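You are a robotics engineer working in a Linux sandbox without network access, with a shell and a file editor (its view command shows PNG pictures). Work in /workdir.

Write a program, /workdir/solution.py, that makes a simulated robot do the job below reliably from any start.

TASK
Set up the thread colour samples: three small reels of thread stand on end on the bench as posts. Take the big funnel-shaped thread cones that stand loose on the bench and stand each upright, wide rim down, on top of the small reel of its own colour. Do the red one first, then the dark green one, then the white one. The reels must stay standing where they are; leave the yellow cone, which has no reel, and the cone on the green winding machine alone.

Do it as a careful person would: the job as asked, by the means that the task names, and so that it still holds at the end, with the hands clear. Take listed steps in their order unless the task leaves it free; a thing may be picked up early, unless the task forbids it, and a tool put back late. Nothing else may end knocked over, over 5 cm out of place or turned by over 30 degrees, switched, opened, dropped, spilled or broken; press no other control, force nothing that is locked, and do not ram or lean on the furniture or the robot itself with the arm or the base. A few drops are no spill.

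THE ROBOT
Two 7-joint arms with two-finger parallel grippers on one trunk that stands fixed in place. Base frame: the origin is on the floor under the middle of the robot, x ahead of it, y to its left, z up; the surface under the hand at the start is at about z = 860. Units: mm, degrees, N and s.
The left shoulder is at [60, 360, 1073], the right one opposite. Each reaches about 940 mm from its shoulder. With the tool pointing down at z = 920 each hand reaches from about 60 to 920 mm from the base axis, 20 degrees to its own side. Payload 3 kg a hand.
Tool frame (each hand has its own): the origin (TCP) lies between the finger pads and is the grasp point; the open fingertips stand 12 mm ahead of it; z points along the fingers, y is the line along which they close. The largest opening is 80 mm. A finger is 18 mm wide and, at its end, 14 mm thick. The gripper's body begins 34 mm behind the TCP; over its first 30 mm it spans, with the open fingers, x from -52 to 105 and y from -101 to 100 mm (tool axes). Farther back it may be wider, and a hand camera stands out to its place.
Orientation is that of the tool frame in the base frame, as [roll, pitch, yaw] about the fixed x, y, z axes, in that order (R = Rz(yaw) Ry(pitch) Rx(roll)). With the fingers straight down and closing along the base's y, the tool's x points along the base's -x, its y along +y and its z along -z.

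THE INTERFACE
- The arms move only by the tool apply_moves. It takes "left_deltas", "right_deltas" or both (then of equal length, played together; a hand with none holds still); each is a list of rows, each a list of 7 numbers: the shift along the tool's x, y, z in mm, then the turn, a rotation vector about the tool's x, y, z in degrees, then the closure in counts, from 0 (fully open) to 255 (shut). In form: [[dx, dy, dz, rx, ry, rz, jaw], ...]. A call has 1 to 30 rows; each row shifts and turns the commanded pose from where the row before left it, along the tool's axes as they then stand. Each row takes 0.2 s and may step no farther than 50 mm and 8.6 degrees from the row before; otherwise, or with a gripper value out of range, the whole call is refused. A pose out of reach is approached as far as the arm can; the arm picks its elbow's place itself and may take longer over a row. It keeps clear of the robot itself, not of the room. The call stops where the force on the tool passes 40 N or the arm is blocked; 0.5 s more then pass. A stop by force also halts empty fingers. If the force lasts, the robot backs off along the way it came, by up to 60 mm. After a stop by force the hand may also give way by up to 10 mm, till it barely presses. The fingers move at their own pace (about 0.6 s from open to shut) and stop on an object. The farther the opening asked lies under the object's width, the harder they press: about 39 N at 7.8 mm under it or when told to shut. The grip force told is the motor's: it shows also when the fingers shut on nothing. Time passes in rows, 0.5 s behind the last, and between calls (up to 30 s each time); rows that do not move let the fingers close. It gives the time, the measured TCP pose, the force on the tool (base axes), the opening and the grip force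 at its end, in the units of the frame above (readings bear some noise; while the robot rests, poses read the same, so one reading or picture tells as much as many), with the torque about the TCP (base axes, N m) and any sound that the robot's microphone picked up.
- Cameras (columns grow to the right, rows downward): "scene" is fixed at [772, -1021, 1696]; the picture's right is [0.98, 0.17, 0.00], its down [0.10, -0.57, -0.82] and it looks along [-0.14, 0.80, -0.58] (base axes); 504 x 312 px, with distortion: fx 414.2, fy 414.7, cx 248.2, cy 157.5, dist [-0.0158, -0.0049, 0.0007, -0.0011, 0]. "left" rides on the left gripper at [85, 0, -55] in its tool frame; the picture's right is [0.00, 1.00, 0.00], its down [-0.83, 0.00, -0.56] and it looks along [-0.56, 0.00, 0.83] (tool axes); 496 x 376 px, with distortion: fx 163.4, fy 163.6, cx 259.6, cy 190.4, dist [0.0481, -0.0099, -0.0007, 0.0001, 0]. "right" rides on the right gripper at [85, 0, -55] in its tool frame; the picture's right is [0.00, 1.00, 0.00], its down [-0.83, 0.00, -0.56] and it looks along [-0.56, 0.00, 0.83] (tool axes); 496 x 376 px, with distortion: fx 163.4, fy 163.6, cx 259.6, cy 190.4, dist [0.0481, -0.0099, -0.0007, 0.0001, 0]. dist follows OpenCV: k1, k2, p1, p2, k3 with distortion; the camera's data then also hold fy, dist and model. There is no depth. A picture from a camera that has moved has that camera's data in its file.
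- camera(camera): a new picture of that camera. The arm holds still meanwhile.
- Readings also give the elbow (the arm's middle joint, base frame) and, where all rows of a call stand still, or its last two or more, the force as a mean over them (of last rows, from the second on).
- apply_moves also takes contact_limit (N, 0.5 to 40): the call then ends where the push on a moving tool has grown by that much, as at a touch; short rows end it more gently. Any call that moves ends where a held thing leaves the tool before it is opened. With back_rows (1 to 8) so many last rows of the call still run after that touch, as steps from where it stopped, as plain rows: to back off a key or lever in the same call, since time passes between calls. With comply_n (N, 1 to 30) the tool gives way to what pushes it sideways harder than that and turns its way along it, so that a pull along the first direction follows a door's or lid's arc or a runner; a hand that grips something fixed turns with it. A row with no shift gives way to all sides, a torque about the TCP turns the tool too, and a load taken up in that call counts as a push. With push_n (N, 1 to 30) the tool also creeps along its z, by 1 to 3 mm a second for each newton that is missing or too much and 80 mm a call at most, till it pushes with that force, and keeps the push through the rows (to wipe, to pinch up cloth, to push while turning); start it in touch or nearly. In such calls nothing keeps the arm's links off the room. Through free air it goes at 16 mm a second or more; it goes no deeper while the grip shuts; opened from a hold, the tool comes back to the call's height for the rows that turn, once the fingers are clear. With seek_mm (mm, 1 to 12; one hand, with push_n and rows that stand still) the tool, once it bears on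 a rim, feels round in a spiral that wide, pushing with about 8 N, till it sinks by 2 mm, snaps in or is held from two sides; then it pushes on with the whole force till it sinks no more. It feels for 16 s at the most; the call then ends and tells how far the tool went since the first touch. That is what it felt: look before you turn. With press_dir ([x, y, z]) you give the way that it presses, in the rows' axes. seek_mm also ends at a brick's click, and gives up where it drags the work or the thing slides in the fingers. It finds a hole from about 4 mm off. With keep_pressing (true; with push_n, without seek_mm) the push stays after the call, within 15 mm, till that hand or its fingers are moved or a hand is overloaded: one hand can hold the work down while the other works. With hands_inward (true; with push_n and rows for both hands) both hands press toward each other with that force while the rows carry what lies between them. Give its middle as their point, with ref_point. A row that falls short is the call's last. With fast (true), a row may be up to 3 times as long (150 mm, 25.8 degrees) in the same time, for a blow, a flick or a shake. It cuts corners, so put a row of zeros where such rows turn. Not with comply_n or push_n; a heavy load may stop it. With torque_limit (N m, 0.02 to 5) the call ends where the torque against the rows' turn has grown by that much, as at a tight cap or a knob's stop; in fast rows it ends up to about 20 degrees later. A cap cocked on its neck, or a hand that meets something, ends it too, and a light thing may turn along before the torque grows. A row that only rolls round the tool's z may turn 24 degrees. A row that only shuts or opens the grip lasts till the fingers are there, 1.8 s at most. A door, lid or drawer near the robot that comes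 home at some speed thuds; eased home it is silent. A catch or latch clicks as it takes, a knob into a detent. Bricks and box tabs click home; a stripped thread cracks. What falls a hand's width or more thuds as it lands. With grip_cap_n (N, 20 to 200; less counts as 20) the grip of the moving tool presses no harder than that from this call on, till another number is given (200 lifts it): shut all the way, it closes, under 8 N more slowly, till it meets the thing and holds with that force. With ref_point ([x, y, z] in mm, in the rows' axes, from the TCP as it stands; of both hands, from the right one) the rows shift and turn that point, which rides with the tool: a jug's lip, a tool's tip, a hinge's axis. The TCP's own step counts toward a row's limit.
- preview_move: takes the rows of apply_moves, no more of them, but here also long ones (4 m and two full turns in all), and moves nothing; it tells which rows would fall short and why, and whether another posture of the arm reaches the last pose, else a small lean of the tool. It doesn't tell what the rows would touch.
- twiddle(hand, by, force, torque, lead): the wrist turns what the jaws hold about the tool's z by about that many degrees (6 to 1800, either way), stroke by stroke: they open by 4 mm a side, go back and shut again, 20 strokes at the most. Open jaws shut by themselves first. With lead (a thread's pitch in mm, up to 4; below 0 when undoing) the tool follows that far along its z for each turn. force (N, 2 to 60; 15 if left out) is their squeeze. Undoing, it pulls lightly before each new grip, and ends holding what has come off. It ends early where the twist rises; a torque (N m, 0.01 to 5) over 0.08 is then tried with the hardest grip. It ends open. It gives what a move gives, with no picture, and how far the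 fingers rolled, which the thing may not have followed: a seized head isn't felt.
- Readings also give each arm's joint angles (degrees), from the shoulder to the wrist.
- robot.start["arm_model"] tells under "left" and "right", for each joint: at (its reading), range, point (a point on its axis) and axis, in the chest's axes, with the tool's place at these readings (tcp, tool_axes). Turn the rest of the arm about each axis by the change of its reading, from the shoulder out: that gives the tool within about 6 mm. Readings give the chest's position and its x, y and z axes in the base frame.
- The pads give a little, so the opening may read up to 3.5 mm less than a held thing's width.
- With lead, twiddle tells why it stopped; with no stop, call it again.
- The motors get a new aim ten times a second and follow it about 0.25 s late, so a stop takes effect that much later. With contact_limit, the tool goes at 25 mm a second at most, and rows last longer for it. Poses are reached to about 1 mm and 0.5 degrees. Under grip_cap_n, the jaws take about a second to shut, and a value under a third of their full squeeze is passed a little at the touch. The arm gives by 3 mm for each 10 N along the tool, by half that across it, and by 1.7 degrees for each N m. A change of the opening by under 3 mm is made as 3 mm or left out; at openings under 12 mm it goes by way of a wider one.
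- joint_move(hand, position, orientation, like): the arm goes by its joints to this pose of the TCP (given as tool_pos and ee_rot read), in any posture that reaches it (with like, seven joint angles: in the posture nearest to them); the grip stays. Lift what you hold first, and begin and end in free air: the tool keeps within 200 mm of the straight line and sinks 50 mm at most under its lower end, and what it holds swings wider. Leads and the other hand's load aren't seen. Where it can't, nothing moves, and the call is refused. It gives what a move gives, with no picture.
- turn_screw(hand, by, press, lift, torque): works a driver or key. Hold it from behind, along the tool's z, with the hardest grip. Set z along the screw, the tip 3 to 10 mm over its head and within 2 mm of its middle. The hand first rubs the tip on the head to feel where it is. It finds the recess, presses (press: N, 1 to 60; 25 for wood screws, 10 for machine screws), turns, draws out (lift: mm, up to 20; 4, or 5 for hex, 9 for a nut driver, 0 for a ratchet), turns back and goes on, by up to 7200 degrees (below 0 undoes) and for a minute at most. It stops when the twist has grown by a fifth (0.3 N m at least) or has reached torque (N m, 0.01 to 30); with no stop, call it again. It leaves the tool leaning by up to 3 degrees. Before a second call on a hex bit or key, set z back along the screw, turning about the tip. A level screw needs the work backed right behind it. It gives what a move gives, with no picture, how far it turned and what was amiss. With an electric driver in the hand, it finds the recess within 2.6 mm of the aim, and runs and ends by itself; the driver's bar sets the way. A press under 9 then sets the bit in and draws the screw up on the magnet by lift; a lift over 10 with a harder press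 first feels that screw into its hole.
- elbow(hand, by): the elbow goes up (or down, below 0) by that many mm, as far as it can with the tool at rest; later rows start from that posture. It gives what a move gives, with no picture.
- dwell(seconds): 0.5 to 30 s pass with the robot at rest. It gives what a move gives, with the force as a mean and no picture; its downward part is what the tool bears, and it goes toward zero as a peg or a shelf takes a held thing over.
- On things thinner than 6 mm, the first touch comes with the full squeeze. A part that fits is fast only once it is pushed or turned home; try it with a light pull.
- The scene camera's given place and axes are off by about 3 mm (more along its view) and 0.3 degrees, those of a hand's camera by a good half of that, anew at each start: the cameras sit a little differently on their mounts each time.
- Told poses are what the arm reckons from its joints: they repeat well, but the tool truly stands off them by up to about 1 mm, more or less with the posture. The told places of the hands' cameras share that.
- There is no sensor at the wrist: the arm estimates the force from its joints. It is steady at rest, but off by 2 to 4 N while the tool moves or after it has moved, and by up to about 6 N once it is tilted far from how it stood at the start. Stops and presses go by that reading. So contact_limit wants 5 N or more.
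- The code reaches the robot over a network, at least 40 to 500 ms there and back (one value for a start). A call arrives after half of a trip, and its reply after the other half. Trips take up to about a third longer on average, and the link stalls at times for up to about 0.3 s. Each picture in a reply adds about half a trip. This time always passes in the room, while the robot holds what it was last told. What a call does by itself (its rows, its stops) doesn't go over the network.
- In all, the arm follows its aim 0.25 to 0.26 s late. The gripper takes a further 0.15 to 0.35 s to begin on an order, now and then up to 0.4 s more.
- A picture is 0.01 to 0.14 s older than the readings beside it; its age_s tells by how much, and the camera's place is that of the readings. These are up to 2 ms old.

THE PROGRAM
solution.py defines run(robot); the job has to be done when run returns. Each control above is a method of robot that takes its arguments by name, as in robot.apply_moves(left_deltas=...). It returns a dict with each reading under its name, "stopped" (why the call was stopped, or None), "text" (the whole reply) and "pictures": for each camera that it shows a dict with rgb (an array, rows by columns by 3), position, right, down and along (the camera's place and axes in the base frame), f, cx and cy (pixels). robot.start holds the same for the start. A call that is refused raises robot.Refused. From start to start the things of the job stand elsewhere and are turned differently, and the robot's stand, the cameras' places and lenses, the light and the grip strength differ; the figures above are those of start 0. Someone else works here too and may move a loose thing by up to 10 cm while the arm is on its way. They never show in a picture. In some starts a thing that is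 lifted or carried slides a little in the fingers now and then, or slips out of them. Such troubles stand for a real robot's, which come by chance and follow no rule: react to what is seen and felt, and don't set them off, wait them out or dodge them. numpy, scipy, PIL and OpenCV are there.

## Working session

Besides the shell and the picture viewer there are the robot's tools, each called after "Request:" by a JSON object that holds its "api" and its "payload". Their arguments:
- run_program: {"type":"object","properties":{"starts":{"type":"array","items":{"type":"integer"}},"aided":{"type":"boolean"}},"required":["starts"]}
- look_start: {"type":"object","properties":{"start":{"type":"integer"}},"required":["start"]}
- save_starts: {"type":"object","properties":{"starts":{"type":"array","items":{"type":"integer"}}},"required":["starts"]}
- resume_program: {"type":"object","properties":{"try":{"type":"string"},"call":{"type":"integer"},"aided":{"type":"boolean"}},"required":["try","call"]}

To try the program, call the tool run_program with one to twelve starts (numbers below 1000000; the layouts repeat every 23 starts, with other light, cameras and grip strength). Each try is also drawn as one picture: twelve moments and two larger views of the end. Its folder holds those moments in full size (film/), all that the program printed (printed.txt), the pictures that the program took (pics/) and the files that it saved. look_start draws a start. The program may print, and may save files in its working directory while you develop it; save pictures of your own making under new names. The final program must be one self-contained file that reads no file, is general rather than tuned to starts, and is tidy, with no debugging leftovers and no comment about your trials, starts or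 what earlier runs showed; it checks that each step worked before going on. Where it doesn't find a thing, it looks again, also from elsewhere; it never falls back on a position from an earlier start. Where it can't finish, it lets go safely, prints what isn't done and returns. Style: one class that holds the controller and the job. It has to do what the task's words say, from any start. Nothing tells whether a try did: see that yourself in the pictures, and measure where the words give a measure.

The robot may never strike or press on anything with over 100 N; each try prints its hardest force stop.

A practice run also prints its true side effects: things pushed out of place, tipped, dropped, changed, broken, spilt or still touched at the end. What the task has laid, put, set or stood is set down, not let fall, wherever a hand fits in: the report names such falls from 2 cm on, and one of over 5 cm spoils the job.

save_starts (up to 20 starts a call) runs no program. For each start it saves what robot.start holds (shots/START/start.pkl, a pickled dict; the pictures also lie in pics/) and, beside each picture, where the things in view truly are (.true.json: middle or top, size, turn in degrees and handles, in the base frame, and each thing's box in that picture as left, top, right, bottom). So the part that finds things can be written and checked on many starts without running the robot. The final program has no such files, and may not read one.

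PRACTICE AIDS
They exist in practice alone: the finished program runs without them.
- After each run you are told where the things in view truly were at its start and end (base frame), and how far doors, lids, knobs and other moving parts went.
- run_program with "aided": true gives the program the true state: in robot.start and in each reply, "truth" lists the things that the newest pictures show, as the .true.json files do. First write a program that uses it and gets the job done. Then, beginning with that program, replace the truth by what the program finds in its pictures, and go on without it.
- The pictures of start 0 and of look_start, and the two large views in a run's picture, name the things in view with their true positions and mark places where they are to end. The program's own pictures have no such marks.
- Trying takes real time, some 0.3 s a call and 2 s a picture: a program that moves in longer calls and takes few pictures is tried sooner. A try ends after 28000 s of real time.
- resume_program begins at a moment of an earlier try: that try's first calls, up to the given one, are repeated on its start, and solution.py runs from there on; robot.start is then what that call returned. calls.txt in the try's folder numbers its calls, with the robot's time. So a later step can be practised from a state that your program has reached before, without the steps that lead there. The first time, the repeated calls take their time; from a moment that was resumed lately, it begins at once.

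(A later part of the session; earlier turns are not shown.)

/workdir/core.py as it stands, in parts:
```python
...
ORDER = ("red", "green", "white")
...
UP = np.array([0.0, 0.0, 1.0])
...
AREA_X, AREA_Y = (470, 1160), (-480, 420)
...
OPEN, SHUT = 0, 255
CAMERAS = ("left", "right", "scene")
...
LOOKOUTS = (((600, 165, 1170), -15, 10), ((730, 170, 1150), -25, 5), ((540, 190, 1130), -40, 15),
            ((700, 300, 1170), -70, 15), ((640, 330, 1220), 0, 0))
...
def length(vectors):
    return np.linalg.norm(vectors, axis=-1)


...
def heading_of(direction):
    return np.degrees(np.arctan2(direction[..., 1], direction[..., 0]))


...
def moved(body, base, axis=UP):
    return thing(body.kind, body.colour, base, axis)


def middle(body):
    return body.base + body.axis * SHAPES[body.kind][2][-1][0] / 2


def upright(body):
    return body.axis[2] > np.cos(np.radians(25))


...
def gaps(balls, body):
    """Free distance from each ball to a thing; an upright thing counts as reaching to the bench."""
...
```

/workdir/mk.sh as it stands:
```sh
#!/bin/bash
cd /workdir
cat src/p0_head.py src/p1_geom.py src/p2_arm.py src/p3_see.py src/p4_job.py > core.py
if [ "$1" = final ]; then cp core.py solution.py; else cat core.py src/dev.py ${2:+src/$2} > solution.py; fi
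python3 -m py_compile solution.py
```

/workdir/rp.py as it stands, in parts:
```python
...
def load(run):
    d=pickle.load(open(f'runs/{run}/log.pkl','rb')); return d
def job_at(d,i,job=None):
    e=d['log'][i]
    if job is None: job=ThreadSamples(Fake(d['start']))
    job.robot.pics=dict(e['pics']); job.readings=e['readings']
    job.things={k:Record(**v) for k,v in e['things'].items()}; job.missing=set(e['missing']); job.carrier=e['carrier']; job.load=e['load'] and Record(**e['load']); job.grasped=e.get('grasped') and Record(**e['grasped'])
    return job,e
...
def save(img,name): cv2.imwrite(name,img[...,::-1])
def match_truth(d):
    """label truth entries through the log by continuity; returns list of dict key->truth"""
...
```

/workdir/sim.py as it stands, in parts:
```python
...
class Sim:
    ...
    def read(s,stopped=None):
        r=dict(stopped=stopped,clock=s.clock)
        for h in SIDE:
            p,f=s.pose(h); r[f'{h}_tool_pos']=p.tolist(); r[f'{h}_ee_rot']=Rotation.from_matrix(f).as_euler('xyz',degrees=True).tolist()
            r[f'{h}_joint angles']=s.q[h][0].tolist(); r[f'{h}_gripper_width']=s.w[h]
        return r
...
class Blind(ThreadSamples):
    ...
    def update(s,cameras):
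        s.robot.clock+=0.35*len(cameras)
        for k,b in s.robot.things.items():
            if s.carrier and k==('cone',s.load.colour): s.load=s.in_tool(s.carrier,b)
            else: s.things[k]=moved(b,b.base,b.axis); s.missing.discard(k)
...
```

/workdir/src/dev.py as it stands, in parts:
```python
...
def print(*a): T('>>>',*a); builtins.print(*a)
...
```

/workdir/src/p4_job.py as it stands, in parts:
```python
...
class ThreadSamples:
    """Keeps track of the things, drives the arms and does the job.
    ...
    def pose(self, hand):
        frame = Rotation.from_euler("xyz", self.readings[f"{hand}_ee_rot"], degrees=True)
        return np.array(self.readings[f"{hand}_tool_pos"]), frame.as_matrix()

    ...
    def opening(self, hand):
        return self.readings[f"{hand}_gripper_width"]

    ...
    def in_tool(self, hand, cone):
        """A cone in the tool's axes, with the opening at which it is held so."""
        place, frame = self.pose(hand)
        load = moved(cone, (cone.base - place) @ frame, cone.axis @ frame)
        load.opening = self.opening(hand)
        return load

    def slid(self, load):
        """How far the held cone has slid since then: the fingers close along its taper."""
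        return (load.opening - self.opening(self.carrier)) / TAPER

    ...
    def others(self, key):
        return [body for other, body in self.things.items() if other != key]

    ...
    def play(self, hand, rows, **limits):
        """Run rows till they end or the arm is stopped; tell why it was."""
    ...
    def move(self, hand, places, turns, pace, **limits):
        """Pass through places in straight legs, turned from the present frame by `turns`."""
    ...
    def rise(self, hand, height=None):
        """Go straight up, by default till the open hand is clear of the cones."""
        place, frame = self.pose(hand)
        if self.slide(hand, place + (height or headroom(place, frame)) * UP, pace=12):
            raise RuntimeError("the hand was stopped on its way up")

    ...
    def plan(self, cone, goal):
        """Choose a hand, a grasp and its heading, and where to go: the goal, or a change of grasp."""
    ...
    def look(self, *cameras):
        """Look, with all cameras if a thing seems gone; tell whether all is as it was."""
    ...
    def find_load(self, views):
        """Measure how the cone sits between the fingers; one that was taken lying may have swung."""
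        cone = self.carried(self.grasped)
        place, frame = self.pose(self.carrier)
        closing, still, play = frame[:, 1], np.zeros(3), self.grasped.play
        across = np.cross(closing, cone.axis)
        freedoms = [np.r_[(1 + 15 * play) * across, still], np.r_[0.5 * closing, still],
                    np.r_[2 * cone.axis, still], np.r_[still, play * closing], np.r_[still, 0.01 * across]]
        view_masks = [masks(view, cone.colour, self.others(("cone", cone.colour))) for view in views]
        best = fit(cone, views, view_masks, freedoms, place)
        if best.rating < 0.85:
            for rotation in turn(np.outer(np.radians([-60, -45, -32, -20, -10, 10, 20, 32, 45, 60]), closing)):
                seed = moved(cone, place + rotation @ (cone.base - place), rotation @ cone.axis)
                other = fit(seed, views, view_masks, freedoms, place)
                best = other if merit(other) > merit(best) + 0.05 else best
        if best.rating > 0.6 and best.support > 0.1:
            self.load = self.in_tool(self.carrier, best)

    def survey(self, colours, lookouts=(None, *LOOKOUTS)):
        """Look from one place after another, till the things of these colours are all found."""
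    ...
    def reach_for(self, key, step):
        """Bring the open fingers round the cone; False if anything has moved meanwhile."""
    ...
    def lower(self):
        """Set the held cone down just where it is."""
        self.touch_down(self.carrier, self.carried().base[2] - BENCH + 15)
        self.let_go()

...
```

View /workdir/runs/007_start13/film.png

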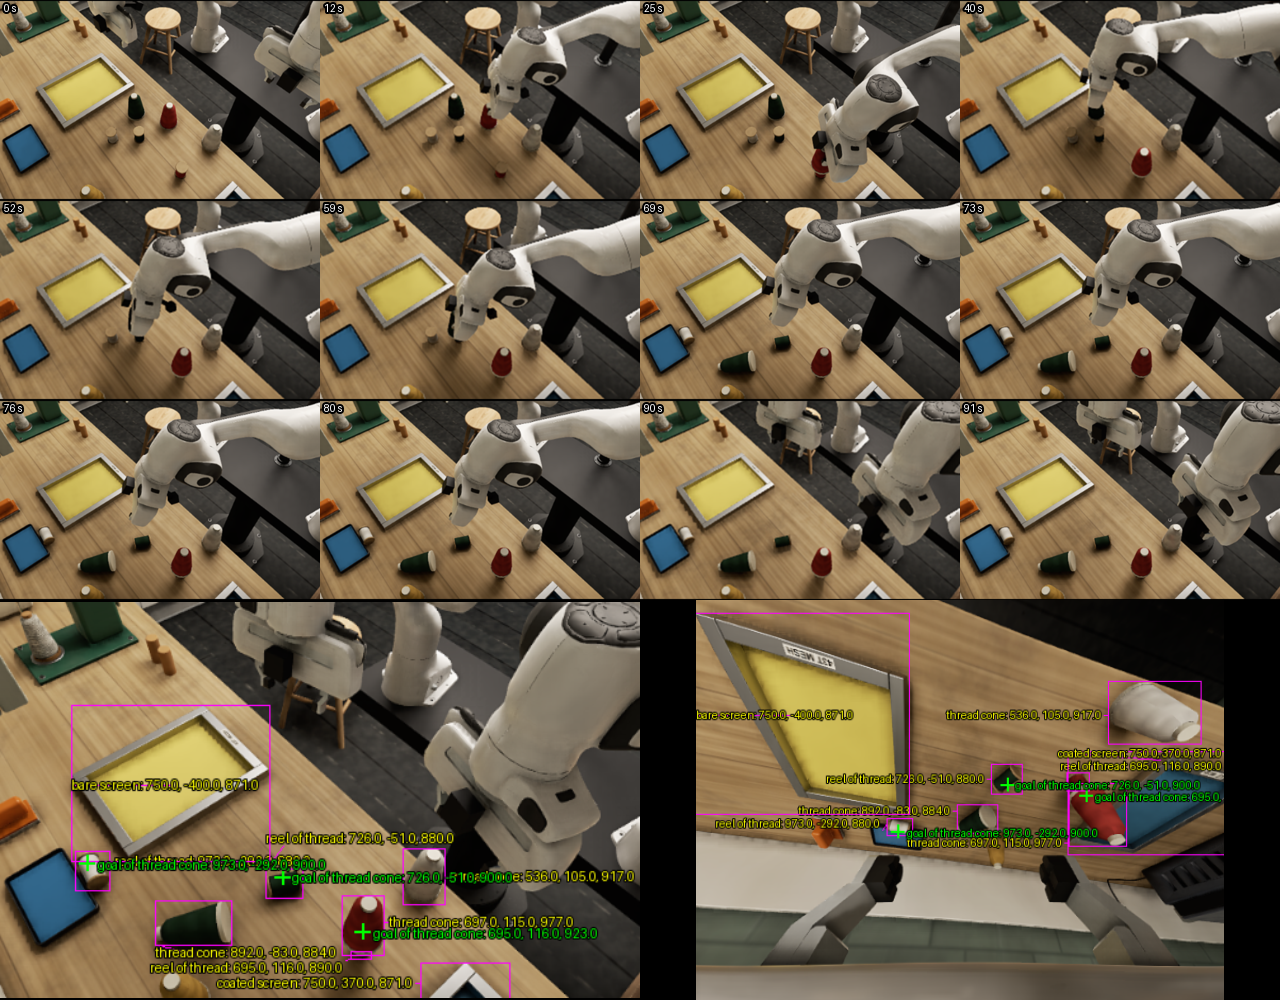

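```bash
cd /workdir; for f in runs/00[67]*/trace.txt; do echo -n "$(dirname $f | cut -d/ -f2): "; grep -o "c[rgw]([-0-9,]*)t[0-9]*/[0-9]* HELD[^ ]* [-0-9./]*" $f | sed 's/ HELD//' | tr '\n' ' '; echo; done; sed -n '/PLAN 40s/,/no clear/p' runs/007_start7/trace.txt | cut -c1-250
```

```text
006_start0: cr(1,-0,-2)t0/0 0.96/1.8 cr(1,0,-3)t0/0 0.95/1.0 cg(0,-0,-1)t0/0 0.90/1.9 cg(1,0,-3)t1/0 0.87/1.0 cw(-1,-1,1)t1/1 0.96/1.5 cw(-1,-1,1)t0/0 0.95/0.6 
006_start2: cr(3,2,-2)t0/1 0.94/2.0 cr(2,1,-1)t1/0 0.93/1.0 cr(-1,0,-0)t0/0 0.96/1.5 cr(-1,0,0)t0/0 0.97/1.0 cg(-1,0,0)t1/0 0.89/1.7 cg(-1,0,-0)t0/0 0.88/1.0 cw(-0,-0,0)t0/0 0.87/1.4 cw(-1,-1,1)t0/0 0.97/0.4 
006_start4: cr(0,1,-0)t1/0 0.98/1.9 cr(1,1,-1)t1/0 0.94/1.0 cg(2,0,-3)t0/0 0.81/1.8 cg(1,0,-1)t0/0 0.78/1.0 cw(-1,-1,1)t0/0 0.87/1.6 cw(-1,-1,1)t0/0 0.96/0.6 
006_start5: cr(1,-1,-1)t1/0 0.98/1.0 cr(1,-1,-1)t0/1 0.98/1.0 cg(1,0,-2)t1/1 0.89/1.6 cg(1,1,-1)t0/1 0.89/1.0 cw(-2,1,-1)t97/97 0.82/2.0 cw(0,1,7)t4/6 0.73/1.4 cw(-1,2,7)t0/1(kept) 0.26/0.3 
007_start10: cr(1,3,0)t0/0 0.99/2.0 cr(1,2,-1)t0/0 0.96/1.0 cg(1,1,1)t1/0 0.93/2.0 cg(0,1,0)t0/0 0.87/1.0 cw(-1,1,1)t0/0 0.84/1.5 cw(-1,1,1)t0/0 0.98/0.5 
007_start11: cr(-1,0,-1)t0/0 0.97/1.7 cr(-0,0,0)t1/0 0.99/1.0 cg(1,1,-2)t1/1 0.88/1.9 cg(0,0,-1)t0/1 0.81/1.0 cw(-2,-0,1)t0/1 0.86/1.6 cw(-2,-1,0)t0/0 0.96/0.7 
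007_start12: cr(-0,1,4)t98/97 0.92/1.3 cr(-0,3,1)t2/4 0.99/1.1 cr(-0,3,1)t1/1 0.99/1.0 cr(-0,3,1)t1/1 0.97/1.8 cr(-0,3,1)t1/1 0.99/1.0 cr(-0,3,1)t0/2 0.99/1.0 cr(-1,3,1)t1/1 0.99/1.0 cr(-1,3,1)t1/1 0.97/1.9 cr(0,2,1)t1/1 0.99/1.0 cr(-1,3,1)t0/2 0.99/1.1 cr(-0,3,1)t1/1 0.99/1.0 cr(-0,3,1)t1/1 0.97/1.9 cg(2,1,-1)t1/0 0.89/1.9 cg(2,1,-2)t1/0 0.89/1.0 cw(-1,-0,0)t0/1 0.93/1.4 cw(-0,0,1)t0/1 0.95/0.6 
007_start13: cr(1,-1,2)t1/0 0.99/1.3 cr(1,-1,1)t0/0 0.99/1.0 cg(1,-1,0)t7/0 0.80/1.0 cg(2,-2,-0)t6/4 0.86/1.0 
007_start14: cr(0,-0,2)t1/0 0.99/1.0 cr(1,-0,2)t0/1 0.99/1.0 cg(0,-0,-2)t1/0 0.92/1.8 cg(1,-1,-1)t1/1 0.86/1.0 cw(0,-0,3)t1/0 0.96/0.5 cw(-0,0,2)t0/0 0.95/0.4 
007_start15: cr(1,-1,-1)t1/0 0.98/1.9 cr(0,-0,-1)t0/1 0.98/1.0 cg(1,2,0)t2/2 0.92/1.9 cg(2,1,-0)t1/0 0.98/1.0 
007_start16: cr(5,-0,-1)t1/1 0.85/1.6 cr(5,-0,-1)t1/0 0.93/1.0 cg(2,-2,-0)t0/0 0.91/1.9 cg(2,-1,-0)t0/0 0.89/1.0 cw(-1,0,0)t0/1 0.78/2.0 cw(-0,-0,0)t1/1 0.81/1.0 
007_start17: cr(-1,0,-1)t1/0 0.98/2.0 cr(-0,1,-1)t0/0 0.97/1.0 cg(3,1,-2)t0/0 0.91/1.8 cg(2,0,-2)t1/0 0.86/1.0 cw(-0,-1,0)t0/0 0.95/1.1 cw(-0,-1,-0)t0/0 0.92/0.5 
007_start6: cr(-1,2,-1)t0/0 0.87/1.0 cr(0,1,-2)t1/0 0.82/1.0 cg(-1,-1,-2)t1/0 0.86/1.5 cg(-1,-2,-2)t0/1 0.90/1.0 cw(-3,-2,1)t0/0 0.93/1.0 cw(-3,-2,1)t0/0 0.97/0.4 
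007_start7: cr(3,-0,-1)t1/1 0.98/1.9 cr(2,0,-1)t0/0 0.99/1.0 cr(-0,3,-0)t1/0 0.96/2.0 cr(-0,2,-1)t0/0 0.97/1.0 
007_start8: cr(-1,-1,-3)t1/1 0.89/1.0 cr(-1,0,-2)t0/0 0.91/1.0 cg(-1,-0,-1)t1/0 0.71/2.0 cg(-0,-0,-1)t0/0 0.77/1.0 cw(-2,-2,1)t1/0 0.79/1.6 cw(-3,-2,1)t0/0 0.95/0.6 
007_start9: cr(4,1,-3)t1/0 0.98/2.0 cr(4,1,-3)t1/0 0.97/1.0 cr(-1,1,2)t1/0 0.96/2.0 cr(-1,1,2)t1/1 0.94/1.0 cg(4,2,-3)t1/1 0.91/2.0 cg(3,1,-4)t7/0 0.84/1.0 cg(4,1,-3)t0/0 0.83/1.0 cg(4,2,-3)t0/1 0.92/2.0 cg(3,2,-4)t6/1 0.84/1.0 cw(1,-0,-1)t0/0 0.94/0.7 cw(1,-0,-1)t0/0 0.98/0.3 
>>> PLAN 40s green up right [39. 88.  0.  0.] head 63 cpu 0.1
    44.3 r rows 12 [658.5, 27.9, 1014.2] [-179.7, 39.0, -116.8] q[-6, 27, 42, 112, 15, 16, -50] w80.1 F[0.9, 0.7, 0.3] 
LOOK6 r 0.3s cr(2,-0,0) 0.96/1.0 cg(2,1,0) 0.99/1.0 cy(3,-1,0) 0.93/1.0 cw~0.63/1.0 
    46.5 r rows  2 [657.4, 30.2, 993.2] [179.7, 38.9, -117.2] q[-6, 29, 41, 112, 15, 14, -50] w80.1 F[0.9, 0.3, 2.3] 
    49.5 r rows 10 [657.9, 28.4, 948.0] [-179.7, 38.9, -116.8] q[-4, 34, 40, 112, 14, 8, -52] w80.1 F[0.1, 1.3, 1.5] 
LOOK7 r 0.4s cr~0.59/0.2 cg(3,1,0) 0.86/1.0 cy~0.75/1.0 cw~0.48/1.0 
    52.9 r rows  1 [657.9, 28.4, 947.9] [-179.6, 38.9, -116.8] q[-4, 34, 40, 112, 14, 8, -52] w43.7 F[0.6, 1.8, 0.9] 
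    54.5 r rows  3 [657.8, 28.5, 973.0] [-179.7, 38.9, -116.8] q[-5, 31, 41, 112, 14, 11, -51] w43.7 F[0.6, 0.4, 0.5] 
    58.4 r rows 19 [819.3, -14.8, 1016.8] [179.7, 39.2, -145.4] q[16, 41, 10, 82, 5, 20, -17] w19.7 F[1.3, 0.8, 1.5] stopped in row 14 (right hand): the held thing left the tool; the commanded
>>> The green cone: the cone slipped out of the fingers.
    60.3 r rows  1 [818.9, -14.8, 1016.7] [179.8, 39.2, -145.4] q[16, 41, 10, 82, 5, 19, -17] w80.1 F[1.5, 0.6, 1.5] 
    62.6 r rows  7 [818.9, -15.2, 1089.5] [179.8, 39.2, -145.4] q[17, 36, 10, 78, 5, 27, -16] w80.1 F[-0.5, 1.0, 0.2] 
LOOK8 l/r/s 0.7s cr(1,0,0) -0.08/1.9 cg(2,3,0)t98/97 0.56/2.2 cy(3,-0,0) 0.99/2.7 cw(0,-0,0) 0.86/2.0 rr(1,-1,0) 0.97/0.9 rg(2,-1,0) 0.93/2.3 rw(2,-1,0) 0.88/1.4 
>>> PLAN 63s red up right [20. 88.  0.  0.] head 121 cpu 0.1
    69.5 r rows 15 [630.1, 134.4, 1007.4] [179.8, 20.0, -58.9] q[15, 45, 33, 69, -3, 68, -81] w80.1 F[-0.5, -0.2, 0.9] 
LOOK9 r 0.1s cr(0,2,0) 0.99/1.0 cw(1,1,0) 0.78/0.8 rr~0.94/0.4 
    71.2 r rows  1 [628.2, 135.8, 992.7] [-179.7, 20.3, -59.3] q[15, 45, 33, 72, -3, 64, -81] w80.1 F[1.2, 0.8, -0.5] 
    74.0 r rows  9 [629.9, 135.4, 947.8] [179.8, 20.0, -58.9] q[15, 49, 32, 73, -4, 61, -82] w80.1 F[-0.4, 2.3, 1.2] 
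LOOK10 r 0.1s cr(-1,4,0) 1.00/1.0 cw~0.63/0.4 rr(1,-0,0) 0.93/0.6 
    75.9 r rows  1 [628.9, 137.3, 947.5] [-180.0, 19.7, -59.3] q[16, 48, 32, 73, -4, 61, -81] w80.1 F[0.1, 0.8, -0.4] 
    78.4 r rows  1 [628.7, 137.4, 947.5] [-180.0, 19.8, -59.2] q[16, 48, 32, 73, -4, 61, -81] w44.5 F[-0.4, 1.4, 0.4] 
    80.0 r rows  3 [629.0, 137.1, 972.5] [-180.0, 19.8, -59.3] q[15, 47, 32, 72, -4, 63, -81] w44.5 F[1.0, 0.9, -3.3] 
    83.0 r rows  9 [677.5, 103.3, 1033.4] [-179.7, 19.7, -77.8] q[14, 43, 29, 68, -2, 64, -67] w44.5 F[0.8, 1.9, 0.4] 
LOOK11 r/s 0.2s cr(-0,3,-0)t1/0 HELD 0.96/2.0 cg(1,3,0)t98/97 0.86/1.6 cy(1,1,0) 0.99/1.2 cw(2,1,0) 0.81/2.0 rr(1,-0,0) 0.93/1.4 rg(2,-1,0) 0.97/0.9 rw(2,-1,0) 0.82/1.0 
    85.9 r rows  3 [677.6, 104.3, 1018.4] [-179.9, 20.4, -77.9] q[14, 44, 29, 70, -1, 62, -67] w44.5 F[-0.3, 1.3, -1.1] 
    89.1 r rows 16 [677.4, 104.4, 1007.9] [-179.9, 20.3, -77.9] q[14, 44, 29, 70, -1, 61, -68] w44.5 F[-0.3, 0.9, 1.5] stopped in row 11 (right hand): the force on the tool changed by as much as
    91.0 r rows 10 [677.4, 104.4, 1007.9] [-179.9, 20.3, -77.9] q[14, 44, 29, 70, -1, 61, -68] w44.5 F[-0.3, 1.0, 1.8] stopped in row 5 (right hand): the force on the tool changed by as much as 
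LOOK12 r 0.2s cr(-0,2,-1)t0/0 HELD 0.97/1.0 cg(1,3,0)t98/97 0.99/0.6 cy~0.99/0.2 cw~0.69/1.0 rr~0.80/0.2 
    93.3 r rows  1 [677.4, 104.4, 1007.8] [-179.9, 20.3, -77.9] q[14, 44, 29, 70, -1, 61, -68] w80.1 F[-0.4, 0.8, 1.2] 
    95.2 r rows  5 [676.9, 104.3, 1066.2] [-179.9, 20.3, -77.9] q[14, 43, 29, 65, -1, 68, -66] w80.1 F[0.1, 1.0, 0.7] 
LOOK13 r 0.1s cr(2,2,0) 0.98/1.0 cg(1,2,0)t98/97 1.00/0.6 cy(1,1,0) 0.99/0.8 cw(2,1,0) 0.76/1.0 
>>> The green cone: no clear grasp takes the green cone where it belongs.
```

```bash
cd /workdir; sed -n '/PLAN 32s/,/cannot find/p' runs/007_start15/trace.txt | cut -c1-250 | head -60
```

```text
>>> PLAN 32s green up left [20. 88.  0.  0.] head -42 cpu 0.1
    36.5 r rows 16 [559.5, -399.0, 1199.8] [-180.0, 15.1, -134.8] q[-4, -17, -4, 121, 12, 67, -57] w79.6 F[0.7, 1.2, 0.5] 
    41.3 l rows 19 [666.1, -192.0, 1006.2] [179.9, 19.8, 137.5] q[37, 45, 8, 68, -7, 48, 3] w80.0 F[1.8, 1.1, 0.9] 
LOOK6 l 0.1s cg(0,-1,0) 0.98/1.0 rw(-1,1,0) 0.98/1.0 
    42.5 l rows  1 [666.3, -192.1, 992.8] [179.9, 20.2, 137.8] q[37, 45, 7, 69, -7, 46, 4] w80.0 F[2.3, 1.0, 1.9] 
    44.9 l rows  9 [666.5, -192.1, 947.3] [179.9, 20.2, 137.8] q[37, 48, 7, 71, -8, 41, 4] w80.0 F[2.2, 0.8, 3.2] 
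LOOK7 l 0.2s cg~0.69/1.0 rw(-1,0,0) 0.96/1.0 
    47.3 l rows  1 [666.6, -192.0, 947.6] [-179.9, 20.2, 137.9] q[37, 48, 7, 71, -8, 41, 4] w44.5 F[2.3, 1.0, 3.1] 
    48.6 l rows  3 [666.4, -191.7, 971.6] [180.0, 20.1, 137.9] q[37, 46, 7, 70, -7, 44, 4] w44.5 F[1.4, 2.2, -0.4] 
    51.9 l rows 15 [692.2, -13.1, 1035.0] [-179.6, 19.9, 154.4] q[28, 25, 3, 96, -4, 40, 8] w0.0 F[1.0, 0.2, 2.4] stopped in row 12 (left hand): the held thing left the tool; the commanded 
>>> The green cone: the cone slipped out of the fingers.
    53.6 l rows  1 [692.3, -12.9, 1035.0] [-179.7, 19.9, 154.4] q[28, 25, 3, 96, -4, 40, 8] w79.6 F[1.5, 0.7, 2.0] 
    55.2 l rows  5 [691.9, -13.1, 1089.2] [-179.7, 19.9, 154.4] q[28, 22, 4, 92, -4, 46, 7] w79.6 F[1.2, 0.2, 0.0] 
LOOK8 l/r/s 0.5s cr(1,-1,0) 0.99/2.9 cg(1,-3,0) 0.99/3.0 cy(1,-0,0) 0.98/2.0 cw(1,-1,0) 0.84/2.5 rr(0,-1,0) 0.98/1.1 rg~0.70/1.3 rw(-1,0,0) 0.96/2.5 
>>> PLAN 55s green up right [20. 88.  0.  0.] head 32 cpu 0.1
    60.1 l rows 13 [559.7, 400.6, 1200.0] [179.9, 15.3, 135.2] q[7, -17, -14, 121, 9, 67, -54] w79.6 F[0.7, 1.1, 1.5] 
    63.6 r rows 12 [685.4, -57.8, 1007.7] [179.8, 20.1, -148.3] q[14, 21, 12, 107, -3, 33, -4] w79.6 F[1.6, -0.1, 0.8] 
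LOOK9 r 0.1s cr(0,-1,0) 0.99/1.0 cg(0,-1,0) 1.00/1.0 cy(1,-0,0) 0.96/1.0 cw(0,-1,0) 0.83/1.0 rr(0,-1,0) 0.93/0.7 rg(-0,-1,0) 0.98/1.0 rw(-2,1,0) 0.99/1.0 
    64.9 r rows  1 [685.8, -57.7, 991.2] [-179.7, 20.1, -148.2] q[15, 22, 12, 108, -4, 31, -4] w79.6 F[2.3, 0.0, -0.6] 
    67.3 r rows  9 [684.9, -57.1, 948.5] [179.8, 20.0, -148.3] q[15, 26, 11, 109, -5, 26, -3] w79.6 F[2.3, -0.4, 1.2] 
LOOK10 r 0.1s cr(-0,-1,0) 0.82/0.7 cg(0,1,0) 0.88/1.0 cy(1,0,0) 0.92/0.6 cw(-0,-2,0) 0.79/1.0 rg~0.69/1.0 rw(-2,1,0) 0.98/1.0 
    69.7 r rows  1 [684.9, -57.2, 948.6] [179.8, 20.0, -148.3] q[15, 26, 11, 109, -5, 26, -4] w43.3 F[2.7, -0.4, 1.2] 
    70.9 r rows  3 [684.6, -57.1, 973.3] [179.8, 20.0, -148.3] q[14, 24, 12, 109, -4, 29, -4] w43.3 F[1.2, -0.8, -2.0] 
    74.5 r rows 10 [697.3, 26.8, 1034.2] [-180.0, 19.8, -128.9] q[15, 29, 18, 91, -2, 43, -20] w37.1 F[1.0, 0.0, 2.6] 
LOOK11 r/s 0.2s cr(-0,-0,0) 0.97/1.3 cg(1,2,0)t2/2 HELD 0.92/1.9 cy(1,0,0) 0.99/1.0 cw(-1,-1,0) 0.86/2.0 rr~0.94/0.5 rg~0.34/0.1 rw(-3,1,0) 0.92/1.0 
    76.1 r rows  2 [698.2, 27.3, 1041.9] [178.1, 20.4, -129.6] q[14, 29, 20, 90, 0, 44, -21] w35.5 F[0.6, -0.4, -1.8] 
    77.6 r rows 16 [698.6, 27.0, 1041.4] [178.2, 20.5, -129.5] q[14, 29, 19, 90, 0, 44, -21] w34.7 F[0.2, -0.6, 1.6] stopped in row 4 (right hand): the force on the tool changed by as much as 
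    79.1 r rows 16 [698.2, 26.7, 1041.4] [178.2, 20.6, -129.5] q[14, 29, 19, 90, 0, 43, -21] w34.7 F[1.1, -0.3, 0.8] stopped in row 4 (right hand): the force on the tool changed by as much as 
LOOK12 r 0.1s cr(-1,-0,0) 0.92/0.5 cg(2,1,-0)t1/0 HELD 0.98/1.0 cy(1,0,0) 0.99/1.0 cw(-1,-1,0) 0.87/1.0 rr~0.99/0.2 rg~0.68/0.2 
    81.0 r rows  1 [698.2, 26.6, 1041.1] [178.0, 20.6, -129.6] q[14, 29, 20, 90, 0, 44, -21] w80.0 F[1.0, -0.2, 0.1] 
    82.7 r rows  5 [697.7, 26.5, 1099.6] [178.0, 20.6, -129.6] q[14, 26, 20, 86, 0, 51, -21] w80.0 F[1.4, 1.3, 0.8] 
LOOK13 r 0.1s cr(-1,-0,0) 1.00/1.0 cg(-1,1,0) 0.99/0.9 cy(0,0,0) 0.99/1.0 cw(-1,-1,0) 0.83/1.0 rr~0.97/0.2 rw(-1,0,0) 0.92/0.6 
>>> PLAN 83s white up right [27. 88.  0.  0.] head -42 cpu 0.1
    87.4 r rows 16 [657.6, 106.6, 1005.1] [-180.0, 26.8, 138.0] q[47, 42, -5, 69, -25, 69, 95] w80.0 F[1.6, 0.0, 1.7] 
LOOK14 r 0.1s cr(0,0,0) 1.00/1.0 cg(-0,1,0) 0.99/1.0 cy(1,1,0) 0.83/1.0 cw(-1,1,0) 0.99/1.0 rr~0.97/0.5 
    88.7 r rows  1 [657.0, 109.5, 993.5] [179.9, 26.8, 137.9] q[47, 43, -5, 69, -25, 68, 95] w80.0 F[1.6, 0.5, 1.7] 
    91.3 r rows 10 [657.6, 108.6, 947.5] [-180.0, 27.3, 138.0] q[48, 45, -6, 72, -26, 64, 98] w80.0 F[0.7, -0.1, 0.2] 
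LOOK15 r 0.1s cr(0,1,0) 0.86/0.8 cg~0.81/0.5 cy~0.00/0.2 cw(-1,2,0) 0.98/1.0 rr~0.88/0.3 
    93.6 r rows  1 [657.5, 108.6, 947.6] [179.9, 27.3, 137.9] q[48, 45, -6, 72, -26, 64, 98] w43.3 F[0.5, -0.3, 0.4] 
    94.9 r rows  3 [657.7, 109.3, 972.8] [-180.0, 27.3, 138.0] q[48, 44, -6, 70, -26, 66, 96] w43.3 F[1.1, 0.6, -0.4] 
    97.8 r rows 26 [636.3, -30.8, 1058.7] [-179.8, 27.4, 144.3] q[42, 17, -8, 102, -29, 56, 86] w23.0 F[1.1, -0.5, 0.9] stopped in row 11 (right hand): the held thing left the tool; the commanded
>>> The white cone: the cone slipped out of the fingers.
    99.3 r rows  1 [636.3, -30.8, 1058.9] [-179.8, 27.5, 144.3] q[42, 17, -8, 102, -29, 56, 86] w80.0 F[0.8, -0.4, 0.6] 
   100.6 r rows  3 [635.9, -31.3, 1090.3] [-179.8, 27.5, 144.3] q[42, 15, -8, 100, -28, 59, 84] w80.0 F[1.6, -0.8, -0.7] 
LOOK16 l/r/s 0.7s cr(-0,0,0) 0.99/2.9 cg(-0,1,0) 0.97/2.9 cy(1,0,0) 0.96/1.4 rr(0,0,0) 0.95/0.7 rg~0.57/0.2 rw(-1,1,0) 0.96/2.0 MISSING [('cone', 'white')]
LOOK17 l/r/s 0.7s cr(-0,0,0) 0.99/2.9 cg(-0,1,0) 0.97/2.9 cy(1,0,0) 0.95/1.4 rr(-0,0,0) 0.95/0.7 rg~0.77/0.2 rw(-1,1,0) 0.96/2.0 MISSING [('cone', 'white')]
   105.9 r rows  9 [600.2, -163.9, 1169.3] [179.8, 9.9, -164.8] q[31, -4, -11, 111, -2, 63, 6] w80.0 F[1.9, 0.4, -1.0] 
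   109.0 l rows  7 [599.6, 166.1, 1170.2] [-180.0, 9.9, 164.9] q[12, -4, 7, 111, 0, 63, 5] w79.6 F[1.6, 0.6, 0.2] 
LOOK18 l/r/s 0.8s cr(-0,-0,0) 0.98/2.8 cg(-0,1,0) 0.99/3.0 cy(2,-0,0) 0.98/2.0 rr(0,0,0) 0.97/0.6 rg~0.96/0.3 rw(-1,1,0) 0.96/2.5 MISSING [('cone', 'white')]
   112.3 r rows  4 [730.6, -170.6, 1150.1] [-179.9, 4.9, -154.9] q[24, 23, -12, 77, 6, 76, -12] w80.0 F[1.3, -1.0, 1.2] 
   114.8 l rows  4 [729.6, 168.7, 1150.0] [-179.8, 4.9, 154.9] q[11, 23, 6, 77, -2, 76, -8] w79.6 F[0.8, 0.8, -0.3] 
LOOK19 l/r/s 0.7s cr(-0,-0,0) 0.99/2.9 cg(-0,-0,0) 0.99/3.0 cy(2,-0,0) 0.99/2.0 rr(-0,0,0) 0.99/0.9 rg~0.99/0.5 rw(-1,1,0) 0.95/2.8 MISSING [('cone', 'white')]
   118.9 l rows  6 [539.8, 189.7, 1129.1] [-180.0, 15.1, 140.2] q[10, -16, 7, 132, 10, 51, -28] w79.6 F[2.8, 1.7, 1.1] 
   121.1 r rows  6 [539.4, -190.2, 1130.6] [180.0, 14.8, -139.8] q[27, -16, -8, 131, 4, 51, -24] w80.0 F[2.1, 1.2, -0.5] 
LOOK20 l/r/s 0.7s cr(-0,-1,0) 0.99/2.8 cg(-0,-0,0) 0.98/3.0 cy(2,-1,0) 0.94/2.0 rr(0,0,0) 0.96/1.1 rg(-7,5,0) 0.98/0.7 rw(-1,0,0) 0.97/1.9 MISSING [('cone', 'white')]
   124.8 l rows  6 [700.2, 300.1, 1170.8] [180.0, 14.9, 109.9] q[5, 11, -3, 92, 15, 72, -73] w79.6 F[1.6, 0.1, 0.4] 
   127.1 r rows  6 [699.9, -299.8, 1170.1] [180.0, 15.1, -110.3] q[20, 12, -20, 92, 19, 73, -75] w80.0 F[0.5, 0.3, -0.5] 
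LOOK21 l/r/s 0.8s cr(-0,-0,0) 0.99/2.9 cg(-0,-0,0) 0.97/3.0 cy(2,-1,0) 0.99/2.0 rr(0,0,0) 0.98/1.2 rg(-4,4,0) 0.94/0.9 rw(-1,0,0) 0.96/1.9 MISSING [('cone', 'white')]
   132.5 l rows 10 [640.6, 331.2, 1219.2] [-179.8, 0.1, -179.9] q[9, 4, -6, 92, 1, 84, 3] w79.6 F[0.6, 0.7, -0.4] 
   135.4 r rows 10 [640.4, -330.7, 1219.8] [-180.0, 0.3, 179.7] q[25, 4, -23, 92, 2, 84, 2] w80.0 F[2.6, -0.8, -1.7] 
```

```bash
cd /workdir; cat > bare.py <<'E'
from rp import *
import glob
ims=[]
for run in sorted(glob.glob('runs/00[67]_*')):
    d=load(run[5:]); job,e=job_at(d,0); job.update(tuple(c for c,_ in e['pics']))
    im=np.dstack([job.bare*200]*3).astype(np.uint8)
    im=cv2.resize(im,None,fx=3,fy=3,interpolation=cv2.INTER_NEAREST)
    P=lambda p:(int(((p[0]-AREA_X[0])/10+.5)*3),int(((p[1]-AREA_Y[0])/10+.5)*3))
    for t in e['truth']:
        if 'screen' in t['name']:
            c=np.array(t['centre']); cv2.rectangle(im,P(c+[-160,-125,0]),P(c+[160,125,0]),(255,0,0),1)
    for b in job.things.values(): cv2.circle(im,P(b.base),10 if b.kind=='cone' else 6,(0,255,0),1)
    cv2.putText(im,run[9:],(3,12),0,0.4,(255,0,255)); ims.append(im)
ims+= [ims[0]*0]*(18-len(ims))
save(np.vstack([np.hstack(ims[i:i+6]) for i in(0,6,12)]),'v/a.png')
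d=load('007_start7'); tr=match_truth(d)
for i in range(5,9): print(i,{k[0][0]+k[1][0]:(t['centre'],t['tilt']) for k,t in tr[i].items() if k[0]=='cone'})
E
python3 bare.py
```

```text
5 {'cr': ([675.0, 102.0, 977.0], 0), 'cg': ([656.0, 29.0, 917.0], 0), 'cw': ([576.0, 180.0, 917.0], 0), 'cy': ([886.0, 100.0, 917.0], 0)}
6 {'cr': ([675.0, 102.0, 977.0], 0), 'cg': ([656.0, 29.0, 917.0], 0), 'cw': ([576.0, 180.0, 917.0], 0), 'cy': ([886.0, 100.0, 917.0], 0)}
7 {'cr': ([675.0, 102.0, 977.0], 0), 'cg': ([656.0, 29.0, 917.0], 0), 'cw': ([576.0, 180.0, 917.0], 0), 'cy': ([886.0, 100.0, 917.0], 0)}
8 {'cr': ([629.0, 134.0, 917.0], 0), 'cg': ([730.0, 49.0, 884.0], 97), 'cw': ([568.0, 185.0, 917.0], 0), 'cy': ([886.0, 100.0, 917.0], 0)}
```

View /workdir/v/a.png

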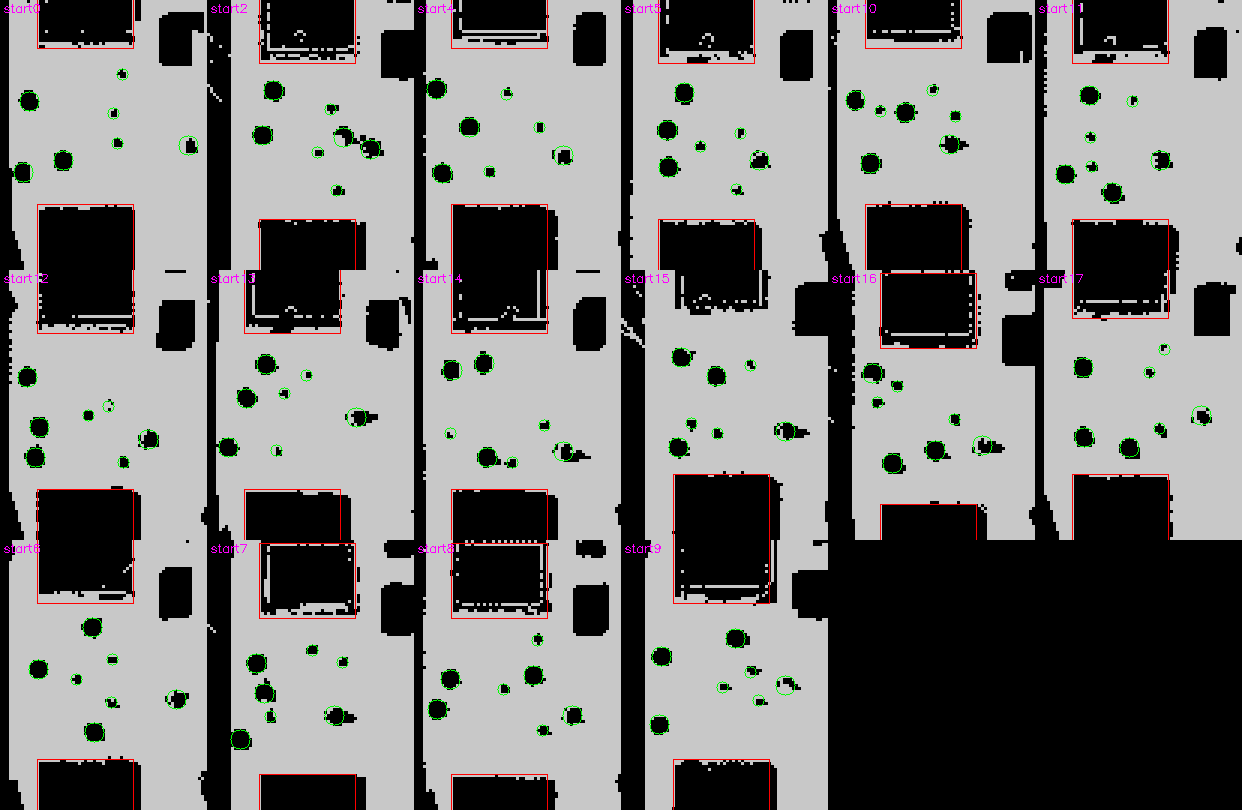

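View /workdir/runs/007_start7/film.png

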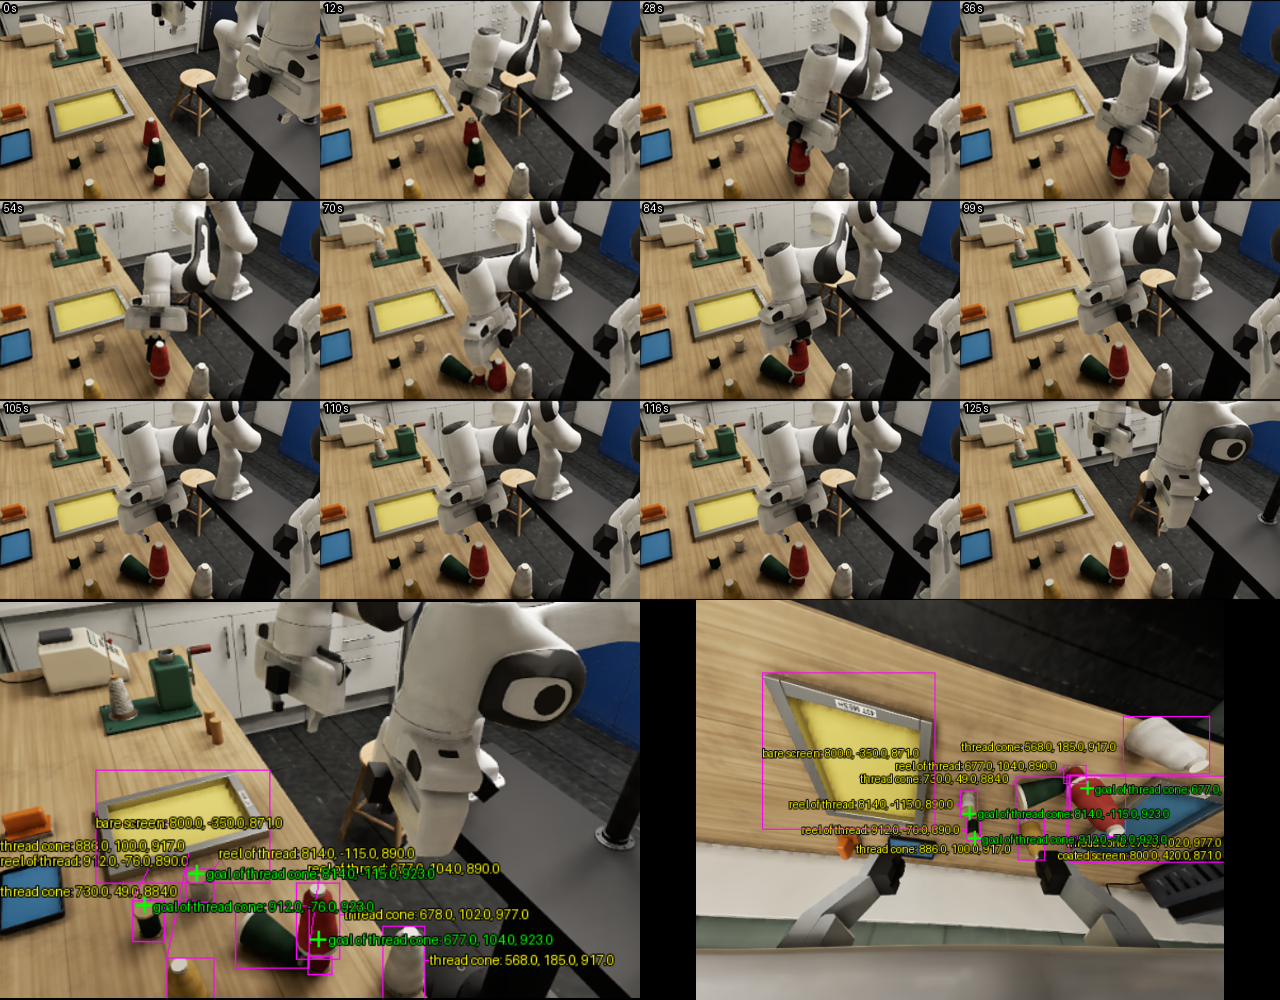

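```bash
cd /workdir; python3 - <<'E'
s=open('src/p4_job.py').read()
s=s.replace("        if best.rating < 0.85:\n","        if best.rating < 0.85 and play > 0.1:\n")
open('src/p4_job.py','w').write(s)
E
cat > src/exp1.py <<'E'

CFG=[(15,200)]
class Exp(Dev):
    cap=200
    def set_jaws(self,hand,closure):
        self.jaws[hand]=closure
        self.play(hand,[[0]*6+[closure]],grip_cap_n=self.cap)
    def target(self,cone):
        bare=self.bare|(length((self.cells-middle(cone))[...,:2])<45)
        for b in self.things.values(): bare|=length((self.cells-middle(b))[...,:2])<45
        spots=self.cells[cv2.erode(bare.astype(np.uint8),np.ones((9,9)))>0]
        spots=spots[(spots[:,0]>580)&(spots[:,0]<850)&(spots[:,1]>-220)&(spots[:,1]<170)]
        line=cone.base+(spots-cone.base)[:,None]*np.linspace(0.1,1,12)[:,None]+15*UP
        feet=np.concatenate([line,np.full((*line.shape[:2],1),33)],2)
        room=np.min([gaps(feet,b) for b in self.others(('cone',cone.colour))],axis=0)
        w=np.minimum(length(spots-cone.base),260)+3*np.minimum(room.min(1),30)+np.minimum(room[:,-1],80)-1000*(room.min(1)<12)
        return spots[w.argmax()],w.max()
    def run(self):
        self.survey((*ORDER,),LOOKOUTS)
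        for n in range(14):
            c,self.cap=CFG[n%len(CFG)]
            opts=[(self.target(self.things['cone',k]),k) for k in ORDER if ('cone',k) not in self.missing and upright(self.things['cone',k])]
            if not opts: break
            (spot,w),colour=max(opts,key=lambda o:o[0][1]); key='cone',colour
            try:
                goal=moved(self.things[key],spot); step=ThreadSamples.plan(self,self.things[key],goal)
                if not self.reach_for(key,step): continue
            except self.failures as e: print('skip',e); continue
            hand=step.hand; self.set_jaws(hand,SHUT); cone=self.things.pop(key)
            load=self.in_tool(hand,cone); load.base[1]=0; load.play=0.02; self.carrier,self.grasped,self.load=hand,load,load
            w0=self.opening(hand); g=self.readings[hand+'_grasp_force']; p0=self.pose(hand)[0]; msg=''
            try:
                st=self.move(hand,[p0+c*UP,p0+c*UP+spot-cone.base],[np.zeros(3)]*2,25)
                msg=f"slid {self.slid(load):.0f} {(st or '')[:60]}"
                self.lower()
            except self.failures as e:
                msg+=' OUT'; p=self.pose(hand)[0]; self.set_jaws(hand,OPEN); self.rise(hand,70); self.look(*CAMERAS)
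                t=self.last[key]; msg+=f" after {length(p-p0):.0f}mm off {np.array(t['centre'][:2])-p[:2]} tilt {t['tilt']} head {step.heading:.0f} dir {heading_of(spot-cone.base):.0f}"
            else:
                if self.last[key]['tilt']>5: msg+=f" tilt {self.last[key]['tilt']}"
            print(f"E{n} c{c} cap{self.cap} g{g} {colour[0]} d{length(spot-cone.base):.0f} {msg}")
JOB=Exp
E
./mk.sh dev exp1.py
```

```text
(no output)
```

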